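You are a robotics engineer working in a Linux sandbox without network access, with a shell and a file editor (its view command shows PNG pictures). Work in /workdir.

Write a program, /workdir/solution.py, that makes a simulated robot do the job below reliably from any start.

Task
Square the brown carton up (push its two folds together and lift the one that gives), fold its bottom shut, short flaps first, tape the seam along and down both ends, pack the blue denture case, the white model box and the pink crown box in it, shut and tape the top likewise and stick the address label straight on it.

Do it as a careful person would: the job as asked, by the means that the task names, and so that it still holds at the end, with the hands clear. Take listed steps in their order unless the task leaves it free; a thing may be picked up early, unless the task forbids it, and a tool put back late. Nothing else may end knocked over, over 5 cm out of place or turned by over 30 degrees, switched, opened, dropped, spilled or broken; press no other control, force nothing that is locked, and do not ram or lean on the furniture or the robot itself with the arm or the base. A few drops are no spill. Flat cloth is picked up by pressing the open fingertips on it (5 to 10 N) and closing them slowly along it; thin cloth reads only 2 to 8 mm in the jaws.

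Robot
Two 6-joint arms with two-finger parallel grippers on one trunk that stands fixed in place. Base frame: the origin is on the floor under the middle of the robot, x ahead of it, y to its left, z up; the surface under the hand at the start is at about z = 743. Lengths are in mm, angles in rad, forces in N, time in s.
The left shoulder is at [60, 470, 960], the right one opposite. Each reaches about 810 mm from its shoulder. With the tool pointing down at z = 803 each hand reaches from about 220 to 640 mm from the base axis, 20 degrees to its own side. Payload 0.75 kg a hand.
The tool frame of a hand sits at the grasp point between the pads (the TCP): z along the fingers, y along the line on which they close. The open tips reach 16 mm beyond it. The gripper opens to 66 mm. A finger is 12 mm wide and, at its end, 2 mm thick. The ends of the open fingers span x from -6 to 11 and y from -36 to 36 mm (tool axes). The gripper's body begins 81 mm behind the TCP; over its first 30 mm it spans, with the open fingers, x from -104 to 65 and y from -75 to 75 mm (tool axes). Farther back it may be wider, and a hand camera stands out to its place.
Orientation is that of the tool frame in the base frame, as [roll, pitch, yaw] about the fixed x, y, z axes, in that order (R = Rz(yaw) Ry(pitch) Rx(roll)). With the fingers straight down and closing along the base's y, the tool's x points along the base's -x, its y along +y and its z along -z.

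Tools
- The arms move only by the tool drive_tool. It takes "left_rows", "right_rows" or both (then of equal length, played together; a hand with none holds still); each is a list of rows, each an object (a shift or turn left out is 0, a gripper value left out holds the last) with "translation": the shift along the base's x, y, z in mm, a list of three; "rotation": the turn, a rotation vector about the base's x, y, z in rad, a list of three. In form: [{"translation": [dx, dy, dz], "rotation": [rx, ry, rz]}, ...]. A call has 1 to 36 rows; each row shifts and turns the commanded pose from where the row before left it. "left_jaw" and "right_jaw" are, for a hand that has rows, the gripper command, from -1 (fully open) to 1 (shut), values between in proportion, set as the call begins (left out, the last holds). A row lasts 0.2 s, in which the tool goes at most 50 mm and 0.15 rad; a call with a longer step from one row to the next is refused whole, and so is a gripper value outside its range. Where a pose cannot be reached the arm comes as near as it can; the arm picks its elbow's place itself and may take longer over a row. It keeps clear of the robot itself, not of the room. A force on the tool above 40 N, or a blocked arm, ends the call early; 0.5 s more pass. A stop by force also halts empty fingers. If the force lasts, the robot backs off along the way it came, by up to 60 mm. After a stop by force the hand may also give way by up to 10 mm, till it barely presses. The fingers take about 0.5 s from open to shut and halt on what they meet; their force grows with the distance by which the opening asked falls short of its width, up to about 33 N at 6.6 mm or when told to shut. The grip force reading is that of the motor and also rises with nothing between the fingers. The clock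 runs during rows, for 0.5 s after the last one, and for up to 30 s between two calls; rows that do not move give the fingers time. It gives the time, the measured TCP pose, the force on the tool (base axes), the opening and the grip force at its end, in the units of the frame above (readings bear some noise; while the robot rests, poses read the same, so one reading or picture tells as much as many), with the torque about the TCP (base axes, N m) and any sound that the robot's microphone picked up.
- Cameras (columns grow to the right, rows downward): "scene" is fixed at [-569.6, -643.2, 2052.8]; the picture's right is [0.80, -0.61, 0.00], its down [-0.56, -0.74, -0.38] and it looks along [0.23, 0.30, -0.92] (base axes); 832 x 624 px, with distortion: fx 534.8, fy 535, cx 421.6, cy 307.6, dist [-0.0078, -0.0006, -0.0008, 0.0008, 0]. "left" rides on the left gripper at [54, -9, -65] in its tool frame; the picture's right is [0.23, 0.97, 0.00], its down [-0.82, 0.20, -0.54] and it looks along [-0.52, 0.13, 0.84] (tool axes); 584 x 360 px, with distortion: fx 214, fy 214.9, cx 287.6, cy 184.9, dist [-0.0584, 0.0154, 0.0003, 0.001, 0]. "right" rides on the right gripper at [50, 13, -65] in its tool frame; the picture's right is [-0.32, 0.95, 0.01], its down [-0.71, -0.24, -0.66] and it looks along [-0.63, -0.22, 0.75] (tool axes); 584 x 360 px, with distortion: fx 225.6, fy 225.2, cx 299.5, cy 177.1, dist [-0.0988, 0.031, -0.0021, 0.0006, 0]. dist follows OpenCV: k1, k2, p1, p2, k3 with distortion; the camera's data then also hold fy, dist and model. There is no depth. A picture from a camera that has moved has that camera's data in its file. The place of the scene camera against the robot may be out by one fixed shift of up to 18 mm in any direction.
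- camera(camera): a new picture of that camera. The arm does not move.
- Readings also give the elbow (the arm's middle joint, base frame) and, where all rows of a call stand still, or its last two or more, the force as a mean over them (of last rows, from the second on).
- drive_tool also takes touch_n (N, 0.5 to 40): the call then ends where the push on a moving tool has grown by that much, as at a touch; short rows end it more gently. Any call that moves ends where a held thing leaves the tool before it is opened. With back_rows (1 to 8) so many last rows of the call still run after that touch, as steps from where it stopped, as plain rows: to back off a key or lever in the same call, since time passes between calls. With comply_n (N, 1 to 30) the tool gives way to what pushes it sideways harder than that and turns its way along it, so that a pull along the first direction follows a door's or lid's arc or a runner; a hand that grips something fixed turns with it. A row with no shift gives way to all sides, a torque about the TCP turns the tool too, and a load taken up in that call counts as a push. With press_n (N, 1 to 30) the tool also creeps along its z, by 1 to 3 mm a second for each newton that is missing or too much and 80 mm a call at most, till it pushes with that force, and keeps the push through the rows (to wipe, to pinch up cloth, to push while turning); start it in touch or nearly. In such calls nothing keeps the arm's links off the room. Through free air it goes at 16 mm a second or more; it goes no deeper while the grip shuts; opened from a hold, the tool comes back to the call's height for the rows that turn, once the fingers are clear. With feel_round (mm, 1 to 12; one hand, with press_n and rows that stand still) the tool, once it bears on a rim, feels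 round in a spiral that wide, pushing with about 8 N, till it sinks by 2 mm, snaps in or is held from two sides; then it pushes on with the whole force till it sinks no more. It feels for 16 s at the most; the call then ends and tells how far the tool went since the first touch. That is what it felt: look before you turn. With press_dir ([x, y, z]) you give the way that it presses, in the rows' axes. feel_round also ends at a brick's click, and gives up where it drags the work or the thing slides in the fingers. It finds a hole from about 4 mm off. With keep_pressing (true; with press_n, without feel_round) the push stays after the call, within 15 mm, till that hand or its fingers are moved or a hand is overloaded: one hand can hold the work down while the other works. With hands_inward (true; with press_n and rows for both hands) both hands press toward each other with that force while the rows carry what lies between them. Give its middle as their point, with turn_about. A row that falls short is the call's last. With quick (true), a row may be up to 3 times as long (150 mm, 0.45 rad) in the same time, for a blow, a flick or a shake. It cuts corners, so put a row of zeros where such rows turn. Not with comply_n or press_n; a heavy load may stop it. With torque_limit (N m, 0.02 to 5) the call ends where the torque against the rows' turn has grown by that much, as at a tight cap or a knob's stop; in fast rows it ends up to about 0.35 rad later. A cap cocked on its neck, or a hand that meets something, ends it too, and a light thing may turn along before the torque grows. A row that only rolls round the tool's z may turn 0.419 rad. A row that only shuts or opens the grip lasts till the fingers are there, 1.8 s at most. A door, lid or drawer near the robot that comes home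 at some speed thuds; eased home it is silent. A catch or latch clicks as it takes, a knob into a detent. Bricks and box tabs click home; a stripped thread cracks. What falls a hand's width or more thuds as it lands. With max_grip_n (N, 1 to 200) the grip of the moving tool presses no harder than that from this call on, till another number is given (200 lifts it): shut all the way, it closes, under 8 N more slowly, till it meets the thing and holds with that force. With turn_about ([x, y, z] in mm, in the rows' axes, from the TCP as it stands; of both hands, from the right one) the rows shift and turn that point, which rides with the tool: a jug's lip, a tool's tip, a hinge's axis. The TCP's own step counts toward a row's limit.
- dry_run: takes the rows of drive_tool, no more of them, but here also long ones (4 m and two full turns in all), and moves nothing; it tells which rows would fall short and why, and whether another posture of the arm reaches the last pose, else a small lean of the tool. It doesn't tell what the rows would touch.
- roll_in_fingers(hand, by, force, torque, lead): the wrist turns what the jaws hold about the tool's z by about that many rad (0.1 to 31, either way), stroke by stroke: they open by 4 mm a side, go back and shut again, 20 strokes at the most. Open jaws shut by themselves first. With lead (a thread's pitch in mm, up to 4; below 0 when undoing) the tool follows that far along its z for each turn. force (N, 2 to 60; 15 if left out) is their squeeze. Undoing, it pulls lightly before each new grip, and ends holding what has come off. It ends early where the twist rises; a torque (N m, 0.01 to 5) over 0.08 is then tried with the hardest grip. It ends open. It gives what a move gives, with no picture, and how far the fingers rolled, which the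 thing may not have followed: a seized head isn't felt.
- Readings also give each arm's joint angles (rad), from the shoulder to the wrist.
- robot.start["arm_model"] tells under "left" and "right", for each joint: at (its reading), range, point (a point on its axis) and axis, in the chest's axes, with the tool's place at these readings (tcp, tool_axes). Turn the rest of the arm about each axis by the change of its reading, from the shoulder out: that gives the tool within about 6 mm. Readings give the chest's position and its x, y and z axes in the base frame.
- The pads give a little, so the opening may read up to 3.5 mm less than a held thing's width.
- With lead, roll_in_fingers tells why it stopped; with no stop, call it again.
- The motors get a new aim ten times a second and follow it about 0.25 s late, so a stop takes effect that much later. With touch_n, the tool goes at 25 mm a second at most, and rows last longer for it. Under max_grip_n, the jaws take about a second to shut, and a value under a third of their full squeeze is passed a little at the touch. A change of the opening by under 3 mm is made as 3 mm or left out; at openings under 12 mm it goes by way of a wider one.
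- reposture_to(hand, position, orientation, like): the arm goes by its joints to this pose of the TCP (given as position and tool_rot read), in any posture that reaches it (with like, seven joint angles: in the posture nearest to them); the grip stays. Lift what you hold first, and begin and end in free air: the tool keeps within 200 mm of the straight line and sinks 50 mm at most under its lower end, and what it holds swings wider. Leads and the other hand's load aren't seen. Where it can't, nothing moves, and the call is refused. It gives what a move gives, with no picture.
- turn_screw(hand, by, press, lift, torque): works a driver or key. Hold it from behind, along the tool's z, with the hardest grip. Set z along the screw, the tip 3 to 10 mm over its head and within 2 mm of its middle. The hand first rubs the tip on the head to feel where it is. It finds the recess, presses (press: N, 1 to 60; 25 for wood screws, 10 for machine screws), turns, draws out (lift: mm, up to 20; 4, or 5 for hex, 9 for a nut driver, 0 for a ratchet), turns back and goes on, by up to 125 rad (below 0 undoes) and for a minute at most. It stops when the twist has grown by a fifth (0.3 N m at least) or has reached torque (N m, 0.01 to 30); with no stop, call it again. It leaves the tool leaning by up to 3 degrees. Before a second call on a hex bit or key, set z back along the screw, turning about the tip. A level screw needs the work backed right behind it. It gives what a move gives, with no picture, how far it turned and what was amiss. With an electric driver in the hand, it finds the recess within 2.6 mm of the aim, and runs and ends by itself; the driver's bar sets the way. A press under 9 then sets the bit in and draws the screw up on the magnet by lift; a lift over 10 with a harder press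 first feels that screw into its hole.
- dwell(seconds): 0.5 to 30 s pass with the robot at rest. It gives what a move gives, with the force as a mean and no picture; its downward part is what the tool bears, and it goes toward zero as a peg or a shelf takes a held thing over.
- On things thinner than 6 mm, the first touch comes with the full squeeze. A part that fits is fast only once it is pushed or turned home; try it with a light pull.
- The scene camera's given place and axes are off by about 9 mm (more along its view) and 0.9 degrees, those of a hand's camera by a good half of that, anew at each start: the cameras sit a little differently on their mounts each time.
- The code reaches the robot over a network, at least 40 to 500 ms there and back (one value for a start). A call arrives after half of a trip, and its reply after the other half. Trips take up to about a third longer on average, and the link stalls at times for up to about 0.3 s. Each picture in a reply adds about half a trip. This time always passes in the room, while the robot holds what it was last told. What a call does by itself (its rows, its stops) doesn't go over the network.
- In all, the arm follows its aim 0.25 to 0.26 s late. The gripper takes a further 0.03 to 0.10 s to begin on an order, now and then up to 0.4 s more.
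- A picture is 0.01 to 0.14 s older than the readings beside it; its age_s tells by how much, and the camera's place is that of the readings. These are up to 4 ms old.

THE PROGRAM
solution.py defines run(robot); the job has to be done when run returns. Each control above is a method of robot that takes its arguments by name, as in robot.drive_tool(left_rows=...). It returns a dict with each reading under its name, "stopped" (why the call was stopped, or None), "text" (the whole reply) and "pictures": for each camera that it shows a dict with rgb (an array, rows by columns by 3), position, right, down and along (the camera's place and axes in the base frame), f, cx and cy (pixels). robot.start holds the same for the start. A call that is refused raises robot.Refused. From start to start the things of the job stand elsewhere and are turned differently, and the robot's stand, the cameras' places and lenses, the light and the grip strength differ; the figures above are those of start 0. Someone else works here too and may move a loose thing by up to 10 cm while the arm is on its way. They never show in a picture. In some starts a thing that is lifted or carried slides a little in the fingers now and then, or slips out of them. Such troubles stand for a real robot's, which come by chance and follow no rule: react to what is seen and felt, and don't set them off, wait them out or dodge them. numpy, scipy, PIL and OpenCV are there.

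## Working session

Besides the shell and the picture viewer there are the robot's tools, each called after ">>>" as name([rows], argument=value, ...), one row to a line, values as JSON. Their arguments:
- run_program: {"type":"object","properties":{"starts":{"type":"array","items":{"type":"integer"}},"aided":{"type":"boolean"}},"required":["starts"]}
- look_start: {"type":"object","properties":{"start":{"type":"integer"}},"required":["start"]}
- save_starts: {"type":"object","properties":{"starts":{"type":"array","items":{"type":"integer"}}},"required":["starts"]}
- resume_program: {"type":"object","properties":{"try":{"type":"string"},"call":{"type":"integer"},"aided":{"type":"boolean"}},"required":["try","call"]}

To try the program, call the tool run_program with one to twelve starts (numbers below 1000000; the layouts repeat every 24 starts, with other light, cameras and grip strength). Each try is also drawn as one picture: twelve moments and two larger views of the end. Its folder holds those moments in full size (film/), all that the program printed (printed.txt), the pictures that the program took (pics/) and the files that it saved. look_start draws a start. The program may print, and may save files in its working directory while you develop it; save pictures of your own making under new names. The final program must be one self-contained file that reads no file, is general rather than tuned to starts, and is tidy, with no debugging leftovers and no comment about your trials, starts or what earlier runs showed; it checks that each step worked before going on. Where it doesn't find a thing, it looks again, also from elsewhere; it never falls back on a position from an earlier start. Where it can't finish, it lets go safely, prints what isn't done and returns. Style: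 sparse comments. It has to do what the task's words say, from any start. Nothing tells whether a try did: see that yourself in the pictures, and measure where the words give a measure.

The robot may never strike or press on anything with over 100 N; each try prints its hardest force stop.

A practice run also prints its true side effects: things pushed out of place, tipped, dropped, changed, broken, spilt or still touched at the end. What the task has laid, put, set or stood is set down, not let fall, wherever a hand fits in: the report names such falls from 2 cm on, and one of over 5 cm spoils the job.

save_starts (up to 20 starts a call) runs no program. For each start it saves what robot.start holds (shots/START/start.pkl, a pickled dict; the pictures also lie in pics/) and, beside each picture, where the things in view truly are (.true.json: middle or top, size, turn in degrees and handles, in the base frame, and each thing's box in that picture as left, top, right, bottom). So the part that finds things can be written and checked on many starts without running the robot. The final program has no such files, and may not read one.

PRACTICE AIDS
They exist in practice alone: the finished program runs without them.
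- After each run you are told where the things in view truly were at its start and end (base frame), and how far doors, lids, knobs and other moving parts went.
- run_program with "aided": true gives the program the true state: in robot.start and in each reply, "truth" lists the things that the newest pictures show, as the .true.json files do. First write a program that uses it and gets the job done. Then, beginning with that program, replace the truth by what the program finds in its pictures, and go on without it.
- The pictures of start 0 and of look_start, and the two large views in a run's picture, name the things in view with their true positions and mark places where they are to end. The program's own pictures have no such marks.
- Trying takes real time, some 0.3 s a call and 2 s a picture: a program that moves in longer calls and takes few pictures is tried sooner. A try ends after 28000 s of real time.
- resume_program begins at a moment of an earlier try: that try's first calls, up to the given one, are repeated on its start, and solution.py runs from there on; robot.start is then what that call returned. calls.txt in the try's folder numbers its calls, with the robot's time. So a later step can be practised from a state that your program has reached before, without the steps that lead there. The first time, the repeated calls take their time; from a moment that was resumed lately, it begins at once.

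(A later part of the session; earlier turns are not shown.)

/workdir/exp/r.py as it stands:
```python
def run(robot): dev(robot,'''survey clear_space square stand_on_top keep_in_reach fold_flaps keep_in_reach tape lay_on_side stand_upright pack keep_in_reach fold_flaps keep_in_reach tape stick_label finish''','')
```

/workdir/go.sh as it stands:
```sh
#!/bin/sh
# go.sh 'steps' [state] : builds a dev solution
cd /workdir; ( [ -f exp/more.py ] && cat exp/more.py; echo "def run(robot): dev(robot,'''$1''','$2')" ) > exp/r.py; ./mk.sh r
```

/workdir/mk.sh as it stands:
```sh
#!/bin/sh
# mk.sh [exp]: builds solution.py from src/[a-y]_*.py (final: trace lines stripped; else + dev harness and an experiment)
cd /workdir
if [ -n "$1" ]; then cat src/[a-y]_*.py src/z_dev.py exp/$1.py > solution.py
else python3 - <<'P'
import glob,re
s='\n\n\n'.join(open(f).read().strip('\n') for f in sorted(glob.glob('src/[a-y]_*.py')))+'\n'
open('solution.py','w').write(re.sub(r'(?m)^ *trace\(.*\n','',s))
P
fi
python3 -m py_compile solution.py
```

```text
truly, at the start (base frame, mm): brown carton middle [402.0, -115.0, 735.0], turned -105.0 degrees; blue denture case middle [335.0, 83.0, 753.0], turned 64.0 degrees; brown carton inside top [364.0, -105.0, 806.0], turned -105.0 degrees; white model box middle [427.0, 72.0, 755.0], turned -81.0 degrees; pink crown box middle [499.0, 15.0, 745.0], turned 44.0 degrees; address label middle [605.0, 56.0, 808.0], turned -91.0 degrees; brown carton back wall middle [365.0, -250.0, 743.0], turned to 178.0 degrees (shut 90.0, open 0.0); brown carton back top flap middle [443.0, -272.0, 743.0], turned to 0.0 degrees (shut 90.0, open 0.0); brown carton back bottom flap middle [286.0, -229.0, 743.0], turned to 0.0 degrees (shut 90.0, open 0.0); brown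 carton left wall middle [410.0, -86.0, 741.0], turned to 2.0 degrees (shut 90.0, open 0.0); brown carton front top flap middle [480.0, -137.0, 735.0], turned to 0.0 degrees (shut 90.0, open 0.0); brown carton front bottom flap middle [324.0, -94.0, 735.0], turned to 0.0 degrees (shut 90.0, open 0.0); brown carton left top flap middle [485.0, -107.0, 741.0], turned to 0.0 degrees (shut 90.0, open 0.0); red tape gun middle [354.0, -439.0, 762.0], turned -27.0 degrees; brown carton left bottom flap middle [335.0, -66.0, 741.0], turned to 0.0 degrees (shut 90.0, open 0.0); brass thumb nut middle [606.0, 359.0, 857.0], turned -157.0 degrees
truly, at the end (base frame, mm): brown carton middle [311.0, -235.0, 735.0], turned -97.0 degrees; blue denture case middle [335.0, 83.0, 753.0], turned 64.0 degrees; white model box middle [427.0, 72.0, 755.0], turned -81.0 degrees; pink crown box middle [499.0, 15.0, 745.0], turned 44.0 degrees; address label middle [605.0, 56.0, 808.0], turned -91.0 degrees; brown carton right wall middle [297.0, -348.0, 805.0], turned to 80.5 degrees (shut 90.0, open 0.0); brown carton back wall middle [308.0, -258.0, 876.0], turned to 99.5 degrees (shut 90.0, open 0.0); brown carton right top flap middle [374.0, -357.0, 805.0], turned to -0.0 degrees (shut 90.0, open 0.0); brown carton back top flap middle [389.0, -268.0, 876.0], turned to 0.0 degrees (shut 90.0, open 0.0); brown carton right bottom flap middle [220.0, -338.0, 805.0], turned to -0.0 degrees (shut 90.0, open 0.0); brown carton back bottom flap middle [228.0, -248.0, 876.0], turned to 0.0 degrees (shut 90.0, open 0.0); red tape gun middle [353.0, -440.0, 762.0], turned -25.0 degrees; blue felt cone middle [219.0, -461.0, 749.0], turned 78.0 degrees; black brush wheel middle [292.0,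 -543.0, 739.0], turned 94.0 degrees; white felt cone middle [206.0, -588.0, 757.0], turned 57.0 degrees; yellow mop wheel middle [265.0, -627.0, 739.0], turned 76.0 degrees
truly, parts that move: brown carton back wall turns from 90 (shut) to 0 (open) degrees: 178 at the start, 45 to 178 on the way, 99.5 at the end; brown carton back top flap turns from 90 (shut) to 0 (open) degrees: 0 at the start, 0 to 0 on the way, 0 at the end; brown carton back bottom flap turns from 90 (shut) to 0 (open) degrees: 0 at the start, 0 to 0 on the way, 0 at the end; brown carton left wall turns from 90 (shut) to 0 (open) degrees: 2 at the start, 2 to 135 on the way, 80.5 at the end; brown carton front top flap turns from 90 (shut) to 0 (open) degrees: 0 at the start, 0 to 0.1 on the way, 0.1 at the end; brown carton front bottom flap turns from 90 (shut) to 0 (open) degrees: 0 at the start, 0 to 0 on the way, 0 at the end; brown carton left top flap turns from 90 (shut) to 0 (open) degrees: 0 at the start, 0 to 0 on the way, 0 at the end; brown carton left bottom flap turns from 90 (shut) to 0 (open) degrees: 0 at the start, 0 to 0 on the way, 0 at the end
Setback: out of reach.
Setback: out of reach.
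Setback: out of reach.
Setback: out of reach.
Stopped: the carton does not turn over. Not done: fold the bottom shut, tape the bottom, pack the three things, fold the top shut, tape the top, stick the label on.

start 104: the program ran to its end; ended at 2132 s after 1065 calls; force stops 0; side effects: none; picture: runs/090_start104/film.png
truly, at the start (base frame, mm): brown carton middle [405.0, -24.0, 736.0], turned -99.0 degrees; blue denture case middle [485.0, 178.0, 755.0], turned 63.0 degrees; brown carton inside top [366.0, -18.0, 808.0], turned -99.0 degrees; white model box middle [387.0, 190.0, 758.0], turned 83.0 degrees; pink crown box middle [571.0, -89.0, 747.0], turned -140.0 degrees; address label middle [641.0, 130.0, 810.0], turned -93.0 degrees; brown carton back bottom flap middle [303.0, -149.0, 745.0], turned to 0.0 degrees (shut 90.0, open 0.0); brown carton back wall middle [383.0, -162.0, 745.0], turned to 178.0 degrees (shut 90.0, open 0.0); brown carton front bottom flap middle [324.0, -11.0, 736.0], turned to 0.0 degrees (shut 90.0, open 0.0); brown carton left bottom flap middle [333.0, 18.0, 743.0], turned to 0.0 degrees (shut 90.0, open 0.0); brown carton left wall middle [409.0, 6.0, 743.0], turned to 2.0 degrees (shut 90.0, open 0.0); brown carton back top flap middle [464.0, -174.0, 745.0], turned to 0.0 degrees (shut 90.0, open 0.0); new pink lower denture middle [558.0, 366.0, 744.0], turned -153.0 degrees; brown carton front top flap middle [485.0, -36.0, 736.0], turned to 0.0 degrees (shut 90.0, open 0.0); brown carton left top flap middle [486.0, -6.0, 743.0], turned to 0.0 degrees (shut 90.0, open 0.0); red tape gun middle [410.0, -346.0, 763.0], turned 19.0 degrees
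truly, at the end (base frame, mm): brown carton middle [475.0, -126.0, 782.0], turned -93.0 degrees; address label middle [429.0, -124.0, 830.0], turned 178.0 degrees; white felt cone middle [254.0, -483.0, 759.0], turned 63.0 degrees; black brush wheel middle [344.0, -467.0, 740.0], turned 117.0 degrees; blue felt cone middle [230.0, -425.0, 751.0], turned 40.0 degrees; yellow mop wheel middle [323.0, -553.0, 740.0], turned 64.0 degrees; grey felt cone middle [207.0, -591.0, 755.0], turned 42.0 degrees; red tape gun middle [409.0, -348.0, 763.0], turned 20.0 degrees; orange towel middle [335.0, -699.0, 756.0], its own corners [[294.0, -611.0, 787.0], [212.0, -717.0, 763.0], [436.0, -812.0, 769.0], [496.0, -674.0, 774.0]], 38% lying open; brown carton right top flap middle [400.0, -189.0, 824.0], turned to 89.9 degrees (shut 90.0, open 0.0); steel tray middle [339.0, -700.0, 745.0], turned -100.0 degrees; brown carton right wall middle [398.0, -225.0, 782.0], turned to 89.1 degrees (shut 90.0, open 0.0); blue upper cast middle [628.0, 502.0, 826.0], turned -60.0 degrees; pink upper denture middle [624.0, 499.0, 801.0], turned -60.0 degrees; brass thumb nut middle [650.0, 571.0, 848.0], turned -60.0 degrees; new pink lower denture middle [558.0, 366.0, 744.0], turned -153.0 degrees
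truly, parts that move: brown carton back bottom flap turns from 90 (shut) to 0 (open) degrees: 0 at the start, -0.8 to 90.3 on the way, 90 at the end; brown carton back wall turns from 90 (shut) to 0 (open) degrees: 178 at the start, 45 to 178 on the way, 90.9 at the end; brown carton front bottom flap turns from 90 (shut) to 0 (open) degrees: 0 at the start, 0 to 90.3 on the way, 90 at the end; brown carton left bottom flap turns from 90 (shut) to 0 (open) degrees: 0 at the start, 0 to 111.7 on the way, 89.7 at the end; brown carton left wall turns from 90 (shut) to 0 (open) degrees: 2 at the start, 2 to 135 on the way, 89.1 at the end; brown carton back top flap turns from 90 (shut) to 0 (open) degrees: 0 at the start, -2 to 90.3 on the way, 90.2 at the end; brown carton front top flap turns from 90 (shut) to 0 (open) degrees: 0 at the start, -0.6 to 90.3 on the way, 90.3 at the end; brown carton left top flap turns from 90 (shut) to 0 (open) degrees: 0 at the start, 0 to 101.1 on the way, 89.9 at the end

start 105: the program ran to its end; ended at 1965 s after 1074 calls; force stops 0; side effects: none; picture: runs/090_start105/film.png
truly, at the start (base frame, mm): brown carton middle [402.0, -114.0, 751.0], turned -24.0 degrees; blue denture case middle [553.0, 39.0, 770.0], turned -166.0 degrees; brown carton inside top [386.0, -150.0, 823.0], turned -24.0 degrees; white model box middle [387.0, 162.0, 773.0], turned 4.0 degrees; pink crown box middle [563.0, 177.0, 762.0], turned 41.0 degrees; address label middle [669.0, 135.0, 825.0], turned -97.0 degrees; brown carton left bottom flap middle [343.0, -173.0, 758.0], turned to 0.0 degrees (shut 90.0, open 0.0); brown carton left wall middle [374.0, -102.0, 758.0], turned to 2.0 degrees (shut 90.0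, open 0.0); brown carton front bottom flap middle [369.0, -189.0, 751.0], turned to 0.0 degrees (shut 90.0, open 0.0); brown carton left top flap middle [406.0, -31.0, 758.0], turned to 0.0 degrees (shut 90.0, open 0.0); brown carton front top flap middle [435.0, -40.0, 751.0], turned to 0.0 degrees (shut 90.0, open 0.0); brown carton back bottom flap middle [496.0, -246.0, 760.0], turned to 0.0 degrees (shut 90.0, open 0.0); brown carton back wall middle [529.0, -171.0, 760.0], turned to 178.0 degrees (shut 90.0, open 0.0); brown carton back top flap middle [563.0, -97.0, 760.0], turned to 0.0 degrees (shut 90.0, open 0.0); red tape gun middle [497.0, -382.0, 779.0], turned 25.0 degrees
truly, at the end (base frame, mm): brown carton middle [453.0, -120.0, 797.0], turned -89.0 degrees; address label middle [402.0, -123.0, 845.0], turned -179.0 degrees; white felt cone middle [230.0, -523.0, 775.0], turned 98.0 degrees; blue felt cone middle [304.0, -529.0, 767.0], turned 99.0 degrees; grey felt cone middle [254.0, -582.0, 771.0], turned 80.0 degrees; black brush wheel middle [367.0, -532.0, 756.0], turned 89.0 degrees; yellow mop wheel middle [322.0, -584.0, 756.0], turned 80.0 degrees; brass thumb nut middle [599.0, 418.0, 863.0], turned -157.0 degrees; red tape gun middle [493.0, -384.0, 779.0], turned 25.0 degrees; brown carton right top flap middle [382.0, -189.0, 839.0], turned to 90.0 degrees (shut 90.0, open 0.0); brown carton right wall middle [383.0, -225.0, 797.0], turned to 89.0 degrees (shut 90.0, open 0.0); orange towel middle [352.0, -730.0, 771.0], its own corners [[264.0, -680.0, 787.0], [229.0, -752.0, 798.0], [459.0, -829.0, 811.0], [497.0, -649.0, 791.0]], 38% lying open; white felt wheel middle [531.0, -516.0, 756.0], turned 93.0 degrees; blue upper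 cast middle [623.0, 486.0, 841.0], turned -157.0 degrees; articulator top plate middle [631.0, 466.0, 859.0], turned -157.0 degrees; steel tray middle [353.0, -731.0, 760.0], turned -100.0 degrees
truly, parts that move: brown carton left bottom flap turns from 90 (shut) to 0 (open) degrees: 0 at the start, 0 to 103.2 on the way, 89.7 at the end; brown carton left wall turns from 90 (shut) to 0 (open) degrees: 2 at the start, 2 to 135 on the way, 89 at the end; brown carton front bottom flap turns from 90 (shut) to 0 (open) degrees: 0 at the start, 0 to 90.3 on the way, 90 at the end; brown carton left top flap turns from 90 (shut) to 0 (open) degrees: 0 at the start, 0 to 104.4 on the way, 90 at the end; brown carton front top flap turns from 90 (shut) to 0 (open) degrees: 0 at the start, -0.9 to 90.3 on the way, 90.3 at the end; brown carton back bottom flap turns from 90 (shut) to 0 (open) degrees: 0 at the start, -0.2 to 90.3 on the way, 90 at the end; brown carton back wall turns from 90 (shut) to 0 (open) degrees: 178 at the start, 45 to 178 on the way, 91 at the end; brown carton back top flap turns from 90 (shut) to 0 (open) degrees: 0 at the start, -1.8 to 90.3 on the way, 90.3 at the end

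start 106: the program ran to its end; ended at 2270 s after 1108 calls; force stops 0; side effects: none; picture: runs/090_start106/film.png
truly, at the start (base frame, mm): brown carton middle [435.0, 3.0, 732.0], turned -58.0 degrees; blue denture case middle [470.0, 315.0, 748.0], turned 81.0 degrees; brown carton inside top [401.0, -18.0, 804.0], turned -58.0 degrees; white model box middle [346.0, 183.0, 752.0], turned 146.0 degrees; pink crown box middle [483.0, 221.0, 742.0], turned 80.0 degrees; address label middle [595.0, 197.0, 805.0], turned -59.0 degrees; brown carton left bottom flap middle [353.0, -12.0, 738.0], turned to 0.0 degrees (shut 90.0, open 0.0); brown carton front bottom flap middle [366.0, -40.0, 732.0], turned to 0.0 degrees (shut 90.0, open 0.0); brown carton back bottom flap middle [439.0, -158.0, 741.0], turned to 0.0 degrees (shut 90.0, open 0.0); brown carton left wall middle [419.0, 29.0, 738.0], turned to 2.0 degrees (shut 90.0, open 0.0); new pink lower denture middle [409.0, 446.0, 740.0], turned -110.0 degrees; brown carton back wall middle [508.0, -115.0, 741.0], turned to 178.0 degrees (shut 90.0, open 0.0); brass thumb nut middle [484.0, 576.0, 852.0], turned -63.0 degrees; label feeder middle [618.0, 211.0, 768.0], turned -59.0 degrees; brown carton left top flap middle [484.0, 70.0, 738.0], turned to 0.0 degrees (shut 90.0, open 0.0); brown carton front top flap middle [504.0, 46.0, 732.0], turned to 0.0 degrees (shut 90.0, open 0.0)
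truly, at the end (base frame, mm): brown carton middle [483.0, -80.0, 778.0], turned -79.0 degrees; address label middle [435.0, -94.0, 825.0], turned -170.0 degrees; blue upper cast middle [409.0, 597.0, 828.0], turned -63.0 degrees; articulator top plate middle [429.0, 607.0, 848.0], turned -63.0 degrees; pink upper denture middle [404.0, 594.0, 801.0], turned -63.0 degrees; cracked brown lower denture middle [404.0, 594.0, 782.0], turned -63.0 degrees; blue felt cone middle [385.0, -443.0, 747.0], turned 122.0 degrees; grey felt cone middle [393.0, -523.0, 751.0], turned 108.0 degrees; white felt cone middle [418.0, -478.0, 755.0], turned 99.0 degrees; new pink lower denture middle [409.0, 446.0, 740.0], turned -110.0 degrees; articulator frame middle [420.0, 602.0, 793.0], turned -63.0 degrees; yellow mop wheel middle [463.0, -510.0, 736.0], turned 100.0 degrees; black brush wheel middle [501.0, -417.0, 736.0], turned 69.0 degrees; brown carton right top flap middle [425.0, -160.0, 819.0], turned to 89.9 degrees (shut 90.0, open 0.0); brown carton right wall middle [433.0, -195.0, 778.0], turned to 89.2 degrees (shut 90.0, open 0.0); orange towel middle [568.0, -633.0, 751.0], its own corners [[499.0, -600.0, 751.0], [502.0, -714.0, 793.0], [664.0, -663.0, 773.0], [706.0, -535.0, 767.0]], 36% lying open
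truly, parts that move: brown carton left bottom flap turns from 90 (shut) to 0 (open) degrees: 0 at the start, 0 to 102.1 on the way, 89.7 at the end; brown carton front bottom flap turns from 90 (shut) to 0 (open) degrees: 0 at the start, 0 to 90.3 on the way, 90 at the end; brown carton back bottom flap turns from 90 (shut) to 0 (open) degrees: 0 at the start, 0 to 90.3 on the way, 90 at the end; brown carton left wall turns from 90 (shut) to 0 (open) degrees: 2 at the start, 2 to 135 on the way, 89.2 at the end; brown carton back wall turns from 90 (shut) to 0 (open) degrees: 178 at the start, 45 to 178 on the way, 90.8 at the end; brown carton left top flap turns from 90 (shut) to 0 (open) degrees: 0 at the start, -1.6 to 98.3 on the way, 89.9 at the end; brown carton front top flap turns from 90 (shut) to 0 (open) degrees: 0 at the start, -0.7 to 90.4 on the way, 90.3 at the end; brown carton back top flap turns from 90 (shut) to 0 (open) degrees: 0 at the start, -0.8 to 90.3 on the way, 90.3 at the end
Setback: the tape gun is not where it was.

start 107: the program ran to its end; ended at 525 s after 238 calls; force stops 0; side effects: none; picture: runs/090_start107/film.png
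truly, at the start (base frame, mm): brown carton middle [361.0, -178.0, 747.0], turned -36.0 degrees; blue denture case middle [324.0, 50.0, 764.0], turned -115.0 degrees; brown carton inside top [338.0, -210.0, 819.0], turned -36.0 degrees; white model box middle [457.0, -37.0, 766.0], turned -96.0 degrees; pink crown box middle [394.0, 22.0, 757.0], turned -102.0 degrees; address label middle [596.0, -44.0, 820.0], turned -100.0 degrees; brown carton back bottom flap middle [426.0, -326.0, 756.0], turned to 0.0 degrees (shut 90.0, open 0.0); brown carton back wall middle [474.0, -260.0, 756.0], turned to 178.0 degrees (shut 90.0, open 0.0); brown carton right bottom flap middle [453.0, -341.0, 749.0], turned to -0.0 degrees (shut 90.0, open 0.0); brown carton back top flap middle [522.0, -195.0, 756.0], turned to 0.0 degrees (shut 90.0, open 0.0); brown carton front bottom flap middle [313.0, -244.0, 747.0], turned to 0.0 degrees (shut 90.0, open 0.0); brown carton left bottom flap middle [291.0, -223.0, 753.0], turned to 0.0 degrees (shut 90.0, open 0.0); brown carton left wall middle [337.0, -161.0, 753.0], turned to 2.0 degrees (shut 90.0, open 0.0); brown carton front top flap middle [409.0, -112.0, 747.0], turned to 0.0 degrees (shut 90.0, open 0.0); brown carton left top flap middle [382.0, -98.0, 753.0], turned to 0.0 degrees (shut 90.0, open 0.0); red tape gun middle [350.0, -521.0, 774.0], turned 1.0 degrees
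truly, at the end (base frame, mm): brown carton middle [273.0, -139.0, 856.0], turned -78.0 degrees; brown carton inside top [329.0, -127.0, 915.0], turned -78.0 degrees; white model box middle [461.0, -32.0, 766.0], turned -97.0 degrees; pink crown box middle [394.0, 22.0, 757.0], turned -102.0 degrees; address label middle [596.0, -44.0, 820.0], turned -100.0 degrees; brown carton right bottom flap middle [340.0, -240.0, 951.0], turned to -0.0 degrees (shut 90.0, open 0.0); red tape gun middle [350.0, -521.0, 774.0], turned 1.0 degrees; brown carton right wall middle [363.0, -236.0, 877.0], turned to 80.9 degrees (shut 90.0, open 0.0); black brush wheel middle [257.0, -628.0, 751.0], turned 111.0 degrees; blue felt cone middle [194.0, -617.0, 761.0], turned 100.0 degrees; brown carton back bottom flap middle [386.0, -138.0, 976.0], turned to 0.0 degrees (shut 90.0, open 0.0); brown carton front bottom flap middle [249.0, -144.0, 934.0], turned to 0.1 degrees (shut 90.0, open 0.0); brown carton right top flap middle [385.0, -231.0, 803.0], turned to 0.0 degrees (shut 90.0, open 0.0); articulator frame middle [525.0, 343.0, 805.0], turned -71.0 degrees; brown carton back wall middle [410.0, -133.0, 899.0], turned to 99.1 degrees (shut 90.0, open 0.0); white felt cone middle [191.0, -739.0, 769.0], turned 124.0 degrees
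truly, parts that move: brown carton back bottom flap turns from 90 (shut) to 0 (open) degrees: 0 at the start, 0 to 0 on the way, 0 at the end; brown carton back wall turns from 90 (shut) to 0 (open) degrees: 178 at the start, 45 to 178 on the way, 99.1 at the end; brown carton right bottom flap turns from 90 (shut) to 0 (open) degrees: -0 at the start, -0 to -0 on the way, -0 at the end; brown carton back top flap turns from 90 (shut) to 0 (open) degrees: 0 at the start, -5.1 to 0 on the way, -1.8 at the end; brown carton front bottom flap turns from 90 (shut) to 0 (open) degrees: 0 at the start, 0 to 0.1 on the way, 0.1 at the end; brown carton left bottom flap turns from 90 (shut) to 0 (open) degrees: 0 at the start, 0 to 0 on the way, 0 at the end; brown carton left wall turns from 90 (shut) to 0 (open) degrees: 2 at the start, 2 to 135 on the way, 80.9 at the end; brown carton front top flap turns from 90 (shut) to 0 (open) degrees: 0 at the start, 0 to 4.1 on the way, 1.7 at the end
Stopped: the carton is not to be seen. Not done: fold the bottom shut, tape the bottom, pack the three things, fold the top shut, tape the top, stick the label on.

start 108: the program ran to its end; ended at 2345 s after 1248 calls; force stops 1, the hardest at 44 N; side effects: none; picture: runs/090_start108/film.png
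truly, at the start (base frame, mm): brown carton middle [368.0, -175.0, 743.0], turned -96.0 degrees; blue denture case middle [336.0, 65.0, 761.0], turned 77.0 degrees; brown carton inside top [329.0, -171.0, 815.0], turned -96.0 degrees; white model box middle [419.0, 30.0, 764.0], turned -26.0 degrees; pink crown box middle [536.0, -181.0, 754.0], turned -62.0 degrees; address label middle [528.0, -30.0, 817.0], turned -87.0 degrees; brown carton back top flap middle [434.0, -323.0, 752.0], turned to 0.0 degrees (shut 90.0, open 0.0); brown carton back wall middle [353.0, -314.0, 752.0], turned to 178.0 degrees (shut 90.0, open 0.0); brown carton back bottom flap middle [272.0, -305.0, 752.0], turned to 0.0 degrees (shut 90.0, open 0.0); brown carton front top flap middle [449.0, -184.0, 743.0], turned to 0.0 degrees (shut 90.0, open 0.0); brown carton left top flap middle [448.0, -154.0, 749.0], turned to 0.0 degrees (shut 90.0, open 0.0); brown carton left wall middle [371.0, -145.0, 749.0], turned to 2.0 degrees (shut 90.0, open 0.0); brown carton left bottom flap middle [294.0, -137.0, 749.0], turned to 0.0 degrees (shut 90.0, open 0.0); brown carton front bottom flap middle [287.0, -166.0, 743.0], turned to 0.0 degrees (shut 90.0, open 0.0); red tape gun middle [436.0, -565.0, 770.0], turned -19.0 degrees; label feeder middle [554.0, -28.0, 779.0], turned -87.0 degrees
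truly, at the end (base frame, mm): brown carton middle [436.0, -166.0, 789.0], turned -97.0 degrees; address label middle [389.0, -162.0, 836.0], turned 173.0 degrees; blue felt cone middle [239.0, -567.0, 758.0], turned 78.0 degrees; red tape gun middle [439.0, -563.0, 770.0], turned -19.0 degrees; black brush wheel middle [297.0, -627.0, 747.0], turned 78.0 degrees; brown carton right top flap middle [357.0, -225.0, 831.0], turned to 90.0 degrees (shut 90.0, open 0.0); white felt cone middle [183.0, -618.0, 766.0], turned 72.0 degrees; brown carton right wall middle [353.0, -260.0, 789.0], turned to 89.1 degrees (shut 90.0, open 0.0); yellow mop wheel middle [292.0, -703.0, 747.0], turned 107.0 degrees; brass thumb nut middle [576.0, 296.0, 858.0], turned -150.0 degrees; grey felt cone middle [198.0, -710.0, 762.0], turned 78.0 degrees; blue upper cast middle [593.0, 368.0, 835.0], turned -151.0 degrees; brown carton back top flap middle [329.0, -156.0, 834.0], turned to 90.3 degrees (shut 90.0, open 0.0); pink upper denture middle [590.0, 373.0, 809.0], turned -150.0 degrees; brown carton front top flap middle [401.0, -162.0, 834.0], turned to 90.3 degrees (shut 90.0, open 0.0); articulator top plate middle [603.0, 349.0, 853.0], turned -150.0 degrees
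truly, parts that move: brown carton back top flap turns from 90 (shut) to 0 (open) degrees: 0 at the start, -1.1 to 90.3 on the way, 90.3 at the end; brown carton back wall turns from 90 (shut) to 0 (open) degrees: 178 at the start, 45 to 178 on the way, 90.9 at the end; brown carton back bottom flap turns from 90 (shut) to 0 (open) degrees: 0 at the start, -0.3 to 90.4 on the way, 90 at the end; brown carton front top flap turns from 90 (shut) to 0 (open) degrees: 0 at the start, -0.9 to 90.4 on the way, 90.3 at the end; brown carton left top flap turns from 90 (shut) to 0 (open) degrees: 0 at the start, 0 to 94.6 on the way, 90 at the end; brown carton left wall turns from 90 (shut) to 0 (open) degrees: 2 at the start, 2 to 135 on the way, 89.1 at the end; brown carton left bottom flap turns from 90 (shut) to 0 (open) degrees: 0 at the start, 0 to 106.5 on the way, 89.7 at the end; brown carton front bottom flap turns from 90 (shut) to 0 (open) degrees: 0 at the start, 0 to 90.3 on the way, 90 at the end
Setback: no free way for the right arm.
Setback: no free way for the right arm.
Setback: a thing has slipped out of the right hand.
Setback: stopped in row 2 (right hand): the force on the tool passed its limit at 44 N (the readings are from after the stop); the commanded pose is now the measured one.
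Setback: the white model box is not where it was.
Setback: a thing has slipped out of the right hand.

start 109: the program ran to its end; ended at 1890 s after 1010 calls; force stops 0; side effects: none; picture: runs/090_start109/film.png
truly, at the start (base frame, mm): brown carton middle [396.0, -99.0, 744.0], turned -95.0 degrees; blue denture case middle [324.0, 156.0, 762.0], turned -49.0 degrees; brown carton inside top [356.0, -96.0, 816.0], turned -95.0 degrees; white model box middle [588.0, -5.0, 764.0], turned 161.0 degrees; pink crown box middle [394.0, 100.0, 754.0], turned 79.0 degrees; address label middle [599.0, 110.0, 818.0], turned -95.0 degrees; new pink lower denture middle [464.0, 309.0, 753.0], turned -82.0 degrees; brown carton left bottom flap middle [321.0, -63.0, 751.0], turned to 0.0 degrees (shut 90.0, open 0.0); brown carton front bottom flap middle [315.0, -93.0, 744.0], turned to 0.0 degrees (shut 90.0, open 0.0); brown carton back bottom flap middle [303.0, -232.0, 753.0], turned to 0.0 degrees (shut 90.0, open 0.0); brown carton left wall middle [398.0, -69.0, 751.0], turned to 2.0 degrees (shut 90.0, open 0.0); brass thumb nut middle [568.0, 425.0, 863.0], turned -88.0 degrees; brown carton right bottom flap middle [305.0, -262.0, 747.0], turned to -0.0 degrees (shut 90.0, open 0.0); label feeder middle [625.0, 108.0, 780.0], turned -95.0 degrees; brown carton back wall middle [385.0, -239.0, 753.0], turned to 178.0 degrees (shut 90.0, open 0.0); blue upper cast middle [510.0, 475.0, 840.0], turned -89.0 degrees
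truly, at the end (base frame, mm): brown carton middle [444.0, -121.0, 790.0], turned -89.0 degrees; address label middle [394.0, -124.0, 837.0], turned -180.0 degrees; blue felt cone middle [257.0, -499.0, 758.0], turned 60.0 degrees; blue upper cast middle [510.0, 475.0, 840.0], turned -89.0 degrees; red tape gun middle [397.0, -446.0, 771.0], turned -20.0 degrees; black brush wheel middle [328.0, -527.0, 748.0], turned 72.0 degrees; pink upper denture middle [505.0, 475.0, 813.0], turned -88.0 degrees; white felt cone middle [292.0, -601.0, 766.0], turned 142.0 degrees; articulator top plate middle [533.0, 475.0, 858.0], turned -88.0 degrees; brass thumb nut middle [565.0, 528.0, 863.0], turned -88.0 degrees; cracked brown lower denture middle [505.0, 475.0, 793.0], turned -88.0 degrees; grey felt cone middle [244.0, -613.0, 762.0], turned 97.0 degrees; brass thumb nut middle [568.0, 425.0, 863.0], turned -88.0 degrees; yellow mop wheel middle [343.0, -619.0, 748.0], turned 97.0 degrees; brown carton right top flap middle [373.0, -189.0, 832.0], turned to 90.0 degrees (shut 90.0, open 0.0); brown carton right wall middle [374.0, -225.0, 790.0], turned to 89.2 degrees (shut 90.0, open 0.0)
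truly, parts that move: brown carton left bottom flap turns from 90 (shut) to 0 (open) degrees: 0 at the start, 0 to 104.4 on the way, 89.7 at the end; brown carton front bottom flap turns from 90 (shut) to 0 (open) degrees: 0 at the start, -0.8 to 90.3 on the way, 90 at the end; brown carton back bottom flap turns from 90 (shut) to 0 (open) degrees: 0 at the start, -0.9 to 90.4 on the way, 90 at the end; brown carton left wall turns from 90 (shut) to 0 (open) degrees: 2 at the start, 2 to 135 on the way, 89.2 at the end; brown carton right bottom flap turns from 90 (shut) to 0 (open) degrees: -0 at the start, -0 to 104.7 on the way, 89.7 at the end; brown carton back wall turns from 90 (shut) to 0 (open) degrees: 178 at the start, 45 to 178 on the way, 90.8 at the end; brown carton left top flap turns from 90 (shut) to 0 (open) degrees: 0 at the start, 0 to 102.4 on the way, 90 at the end; brown carton front top flap turns from 90 (shut) to 0 (open) degrees: 0 at the start, -1.2 to 90.4 on the way, 90.3 at the end
Setback: a thing has slipped out of the left hand.

start 110: the program ran to its end; ended at 2031 s after 1113 calls; force stops 0; side effects: none; picture: runs/090_start110/film.png
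truly, at the start (base frame, mm): brown carton middle [375.0, -83.0, 739.0], turned -71.0 degrees; blue denture case middle [284.0, 166.0, 756.0], turned -71.0 degrees; brown carton inside top [337.0, -97.0, 811.0], turned -71.0 degrees; white model box middle [403.0, 158.0, 760.0], turned 54.0 degrees; pink crown box middle [381.0, 52.0, 750.0], turned -152.0 degrees; address label middle [513.0, 159.0, 813.0], turned -86.0 degrees; brown carton left bottom flap middle [292.0, -81.0, 745.0], turned to 0.0 degrees (shut 90.0, open 0.0); brown carton back bottom flap middle [344.0, -242.0, 748.0], turned to 0.0 degrees (shut 90.0, open 0.0); brown carton front bottom flap middle [298.0, -110.0, 739.0], turned to 0.0 degrees (shut 90.0, open 0.0); brown carton left wall middle [365.0, -55.0, 745.0], turned to 2.0 degrees (shut 90.0, open 0.0); brown carton back wall middle [421.0, -215.0, 748.0], turned to 178.0 degrees (shut 90.0, open 0.0); brown carton right bottom flap middle [358.0, -270.0, 742.0], turned to -0.0 degrees (shut 90.0, open 0.0); brown carton right wall middle [431.0, -244.0, 742.0], turned to 2.0 degrees (shut 90.0, open 0.0); brown carton left top flap middle [438.0, -29.0, 745.0], turned to 0.0 degrees (shut 90.0, open 0.0); label feeder middle [538.0, 161.0, 775.0], turned -86.0 degrees; brown carton back top flap middle [498.0, -189.0, 748.0], turned to 0.0 degrees (shut 90.0, open 0.0)
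truly, at the end (base frame, mm): brown carton middle [451.0, -95.0, 785.0], turned -88.0 degrees; address label middle [400.0, -101.0, 832.0], turned -179.0 degrees; cracked brown lower denture middle [403.0, 512.0, 786.0], turned -59.0 degrees; blue felt cone middle [375.0, -503.0, 754.0], turned 127.0 degrees; articulator frame middle [417.0, 520.0, 796.0], turned -59.0 degrees; white felt cone middle [406.0, -551.0, 762.0], turned 82.0 degrees; new pink lower denture middle [397.0, 378.0, 747.0], turned -82.0 degrees; black brush wheel middle [446.0, -496.0, 743.0], turned 104.0 degrees; grey felt cone middle [393.0, -643.0, 758.0], turned 55.0 degrees; red tape gun middle [484.0, -379.0, 766.0], turned 4.0 degrees; yellow mop wheel middle [469.0, -599.0, 743.0], turned 88.0 degrees; brown carton right top flap middle [380.0, -164.0, 827.0], turned to 90.0 degrees (shut 90.0, open 0.0); brown carton right wall middle [382.0, -200.0, 785.0], turned to 89.1 degrees (shut 90.0, open 0.0); brown carton back top flap middle [343.0, -100.0, 830.0], turned to 90.3 degrees (shut 90.0, open 0.0)
truly, parts that move: brown carton left bottom flap turns from 90 (shut) to 0 (open) degrees: 0 at the start, 0 to 100 on the way, 89.7 at the end; brown carton back bottom flap turns from 90 (shut) to 0 (open) degrees: 0 at the start, -0.3 to 90.4 on the way, 90 at the end; brown carton front bottom flap turns from 90 (shut) to 0 (open) degrees: 0 at the start, 0 to 90.2 on the way, 90 at the end; brown carton left wall turns from 90 (shut) to 0 (open) degrees: 2 at the start, 2 to 135 on the way, 89.1 at the end; brown carton back wall turns from 90 (shut) to 0 (open) degrees: 178 at the start, 45 to 178 on the way, 90.9 at the end; brown carton right bottom flap turns from 90 (shut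) to 0 (open) degrees: -0 at the start, -0 to 105.5 on the way, 89.7 at the end; brown carton right wall turns from 90 (shut) to 0 (open) degrees: 2 at the start, 2 to 135 on the way, 89.1 at the end; brown carton left top flap turns from 90 (shut) to 0 (open) degrees: 0 at the start, 0 to 99 on the way, 90 at the end
Setback: a finger has landed on the white model box.

start 111: the program ran to its end; ended at 515 s after 278 calls; force stops 8, the hardest at 41 N; side effects: none; picture: runs/090_start111/film.png
truly, at the start (base frame, mm): blue denture case middle [344.0, 216.0, 749.0], turned -64.0 degrees; brown carton inside top [336.0, -3.0, 804.0], turned -69.0 degrees; white model box middle [245.0, 269.0, 753.0], turned 13.0 degrees; pink crown box middle [466.0, 278.0, 743.0], turned -89.0 degrees; address label middle [588.0, 300.0, 805.0], turned -80.0 degrees; brass thumb nut middle [425.0, 576.0, 843.0], turned -84.0 degrees; new pink lower denture middle [378.0, 449.0, 740.0], turned -129.0 degrees; articulator top plate middle [388.0, 621.0, 839.0], turned -84.0 degrees; blue upper cast middle [367.0, 619.0, 821.0], turned -84.0 degrees; pink upper denture middle [362.0, 618.0, 796.0], turned -84.0 degrees; brown carton left bottom flap middle [290.0, 12.0, 738.0], turned to 0.0 degrees (shut 90.0, open 0.0); cracked brown lower denture middle [362.0, 618.0, 778.0], turned -84.0 degrees; brass thumb nut middle [415.0, 673.0, 843.0], turned -84.0 degrees; brown carton front bottom flap middle [297.0, -18.0, 732.0], turned to 0.0 degrees (shut 90.0, open 0.0); brown carton left wall middle [362.0, 40.0, 738.0], turned to 2.0 degrees (shut 90.0, open 0.0); articulator frame middle [378.0, 620.0, 789.0], turned -84.0 degrees
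truly, at the end (base frame, mm): blue denture case middle [344.0, 216.0, 749.0], turned -64.0 degrees; brown carton inside top [329.0, -15.0, 804.0], turned -76.0 degrees; white model box middle [245.0, 269.0, 753.0], turned 13.0 degrees; pink crown box middle [466.0, 278.0, 743.0], turned -89.0 degrees; address label middle [588.0, 300.0, 805.0], turned -80.0 degrees; brass thumb nut middle [425.0, 576.0, 843.0], turned -84.0 degrees; articulator top plate middle [388.0, 621.0, 839.0], turned -84.0 degrees; blue upper cast middle [367.0, 619.0, 821.0], turned -84.0 degrees; pink upper denture middle [362.0, 618.0, 796.0], turned -84.0 degrees; brass thumb nut middle [415.0, 673.0, 843.0], turned -84.0 degrees; white felt cone middle [371.0, -464.0, 755.0], turned 141.0 degrees; cracked brown lower denture middle [362.0, 618.0, 778.0], turned -84.0 degrees; new pink lower denture middle [378.0, 449.0, 740.0], turned -129.0 degrees; grey felt cone middle [404.0, -566.0, 751.0], turned 118.0 degrees; blue felt cone middle [429.0, -423.0, 747.0], turned 143.0 degrees; articulator frame middle [378.0, 620.0, 789.0], turned -84.0 degrees
truly, parts that move: brown carton left bottom flap turns from 90 (shut) to 0 (open) degrees: 0 at the start, 0 to 0 on the way, -0 at the end; brown carton front bottom flap turns from 90 (shut) to 0 (open) degrees: 0 at the start, 0 to 0.2 on the way, 0.2 at the end; brown carton left wall turns from 90 (shut) to 0 (open) degrees: 2 at the start, 2 to 45.9 on the way, 14 at the end; brown carton left top flap turns from 90 (shut) to 0 (open) degrees: 0 at the start, 0 to 0 on the way, 0 at the end; brown carton front top flap turns from 90 (shut) to 0 (open) degrees: 0 at the start, 0 to 0.2 on the way, 0.2 at the end; brown carton back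 bottom flap turns from 90 (shut) to 0 (open) degrees: 0 at the start, 0 to 0 on the way, 0 at the end; brown carton back wall turns from 90 (shut) to 0 (open) degrees: 178 at the start, 134.1 to 178 on the way, 166 at the end; brown carton back top flap turns from 90 (shut) to 0 (open) degrees: 0 at the start, 0 to 0 on the way, 0 at the end
Setback: stopped in row 4 (left hand): the force on the tool passed its limit at 40 N (the readings are from after the stop); the commanded pose is now the measured one.
Setback: stopped in row 4 (left hand): the force on the tool passed its limit at 40 N (the readings are from after the stop); the commanded pose is now the measured one.
Setback: stopped in row 4 (left hand): the force on the tool passed its limit at 40 N (the readings are from after the stop); the commanded pose is now the measured one.
Setback: stopped in row 4 (left hand): the force on the tool passed its limit at 40 N (the readings are from after the stop); the commanded pose is now the measured one.
Setback: stopped in row 4 (left hand): the force on the tool passed its limit at 40 N (the readings are from after the stop); the commanded pose is now the measured one.
Setback: stopped in row 4 (left hand): the force on the tool passed its limit at 40 N (the readings are from after the stop); the commanded pose is now the measured one.
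Setback: stopped in row 4 (left hand): the force on the tool passed its limit at 40 N (the readings are from after the stop); the commanded pose is now the measured one.
Stopped: the folds do not give. Not done: square the carton up, fold the bottom shut, tape the bottom, pack the three things, fold the top shut, tape the top, stick the label on.
```

```bash
cd /workdir; cp solution.py final_090.py; ls runs/090_start103; sed -n '150,200p' runs/090_start103/calls.txt | cut -c1-160
```

```text
calls.txt
film
film.png
pics
printed.txt
solution.py
150 264.0 s drive_tool
151 265.6 s drive_tool
152 267.2 s drive_tool
153 268.6 s drive_tool
154 270.1 s drive_tool
155 271.6 s drive_tool
156 273.6 s drive_tool
157 274.9 s drive_tool
158 276.3 s drive_tool
159 278.9 s drive_tool
160 280.0 s drive_tool
161 281.4 s drive_tool
162 283.6 s drive_tool
163 285.2 s drive_tool
164 286.6 s drive_tool
165 288.8 s drive_tool
166 294.4 s drive_tool
167 298.2 s drive_tool
168 299.2 s dwell
169 299.3 s camera
170 299.4 s camera
171 305.5 s drive_tool
172 306.8 s reposture_to
173 307.8 s drive_tool
174 312.4 s drive_tool
175 313.9 s reposture_to
176 318.1 s drive_tool
177 319.1 s drive_tool
178 320.5 s drive_tool
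179 322.3 s drive_tool
180 324.0 s drive_tool
181 325.4 s reposture_to
182 327.7 s drive_tool
183 331.7 s drive_tool
184 333.1 s reposture_to
185 337.1 s drive_tool
186 338.1 s dwell
187 338.2 s camera
188 338.3 s camera
189 347.4 s drive_tool
190 350.2 s drive_tool
191 351.3 s dwell
192 351.3 s camera
193 351.4 s camera
194 357.4 s drive_tool
195 358.7 s reposture_to
196 359.7 s drive_tool
197 364.1 s drive_tool
198 365.4 s reposture_to
199 369.6 s drive_tool
200 370.6 s drive_tool
```

View /workdir/runs/090_start107/film.png

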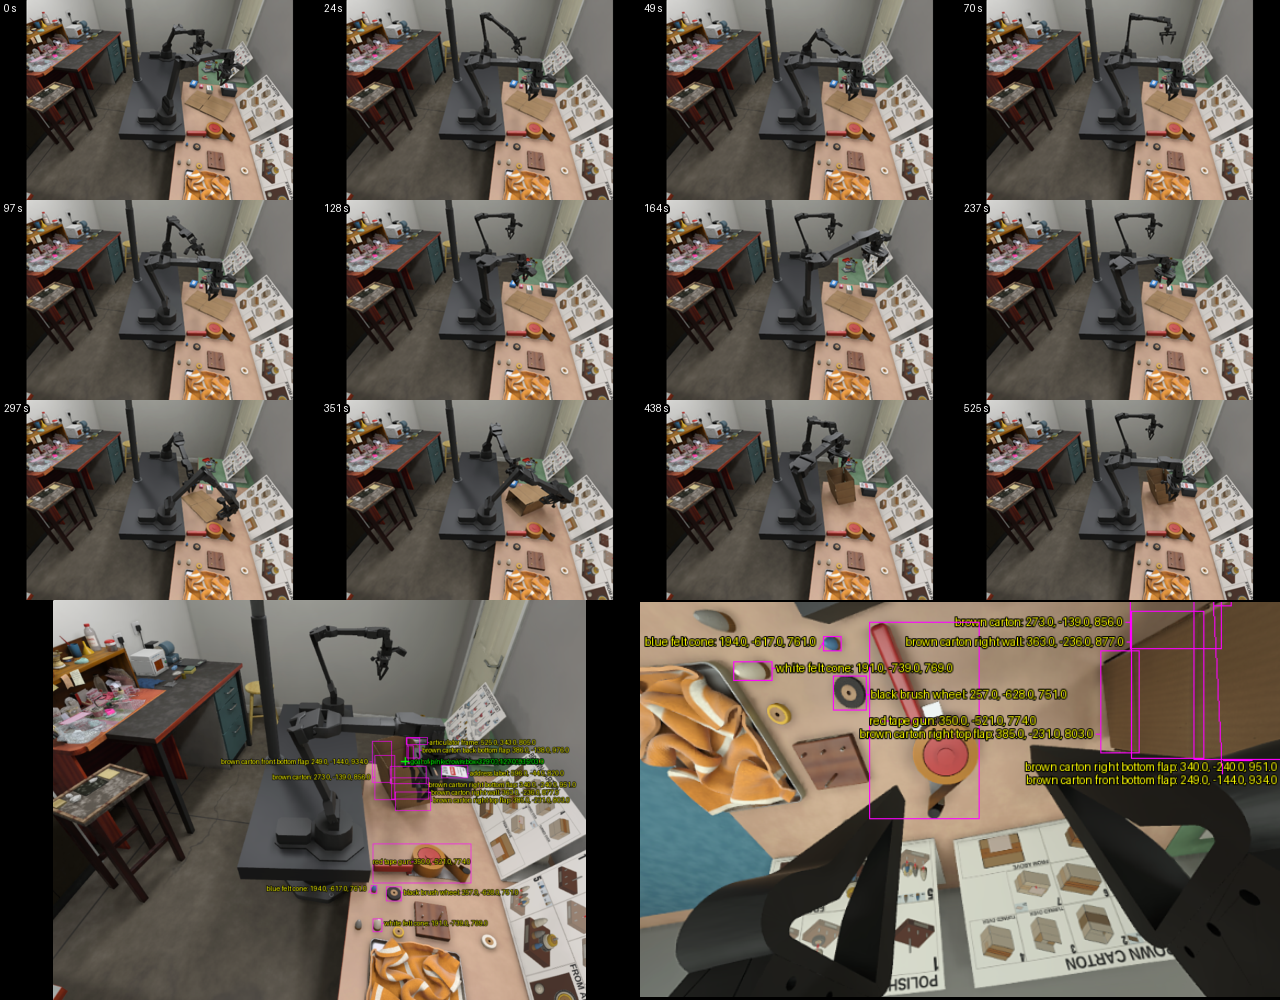

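```bash
cd /workdir && ./go.sh "survey clear_space square stand_on_top"
```

```text
(no output)
```

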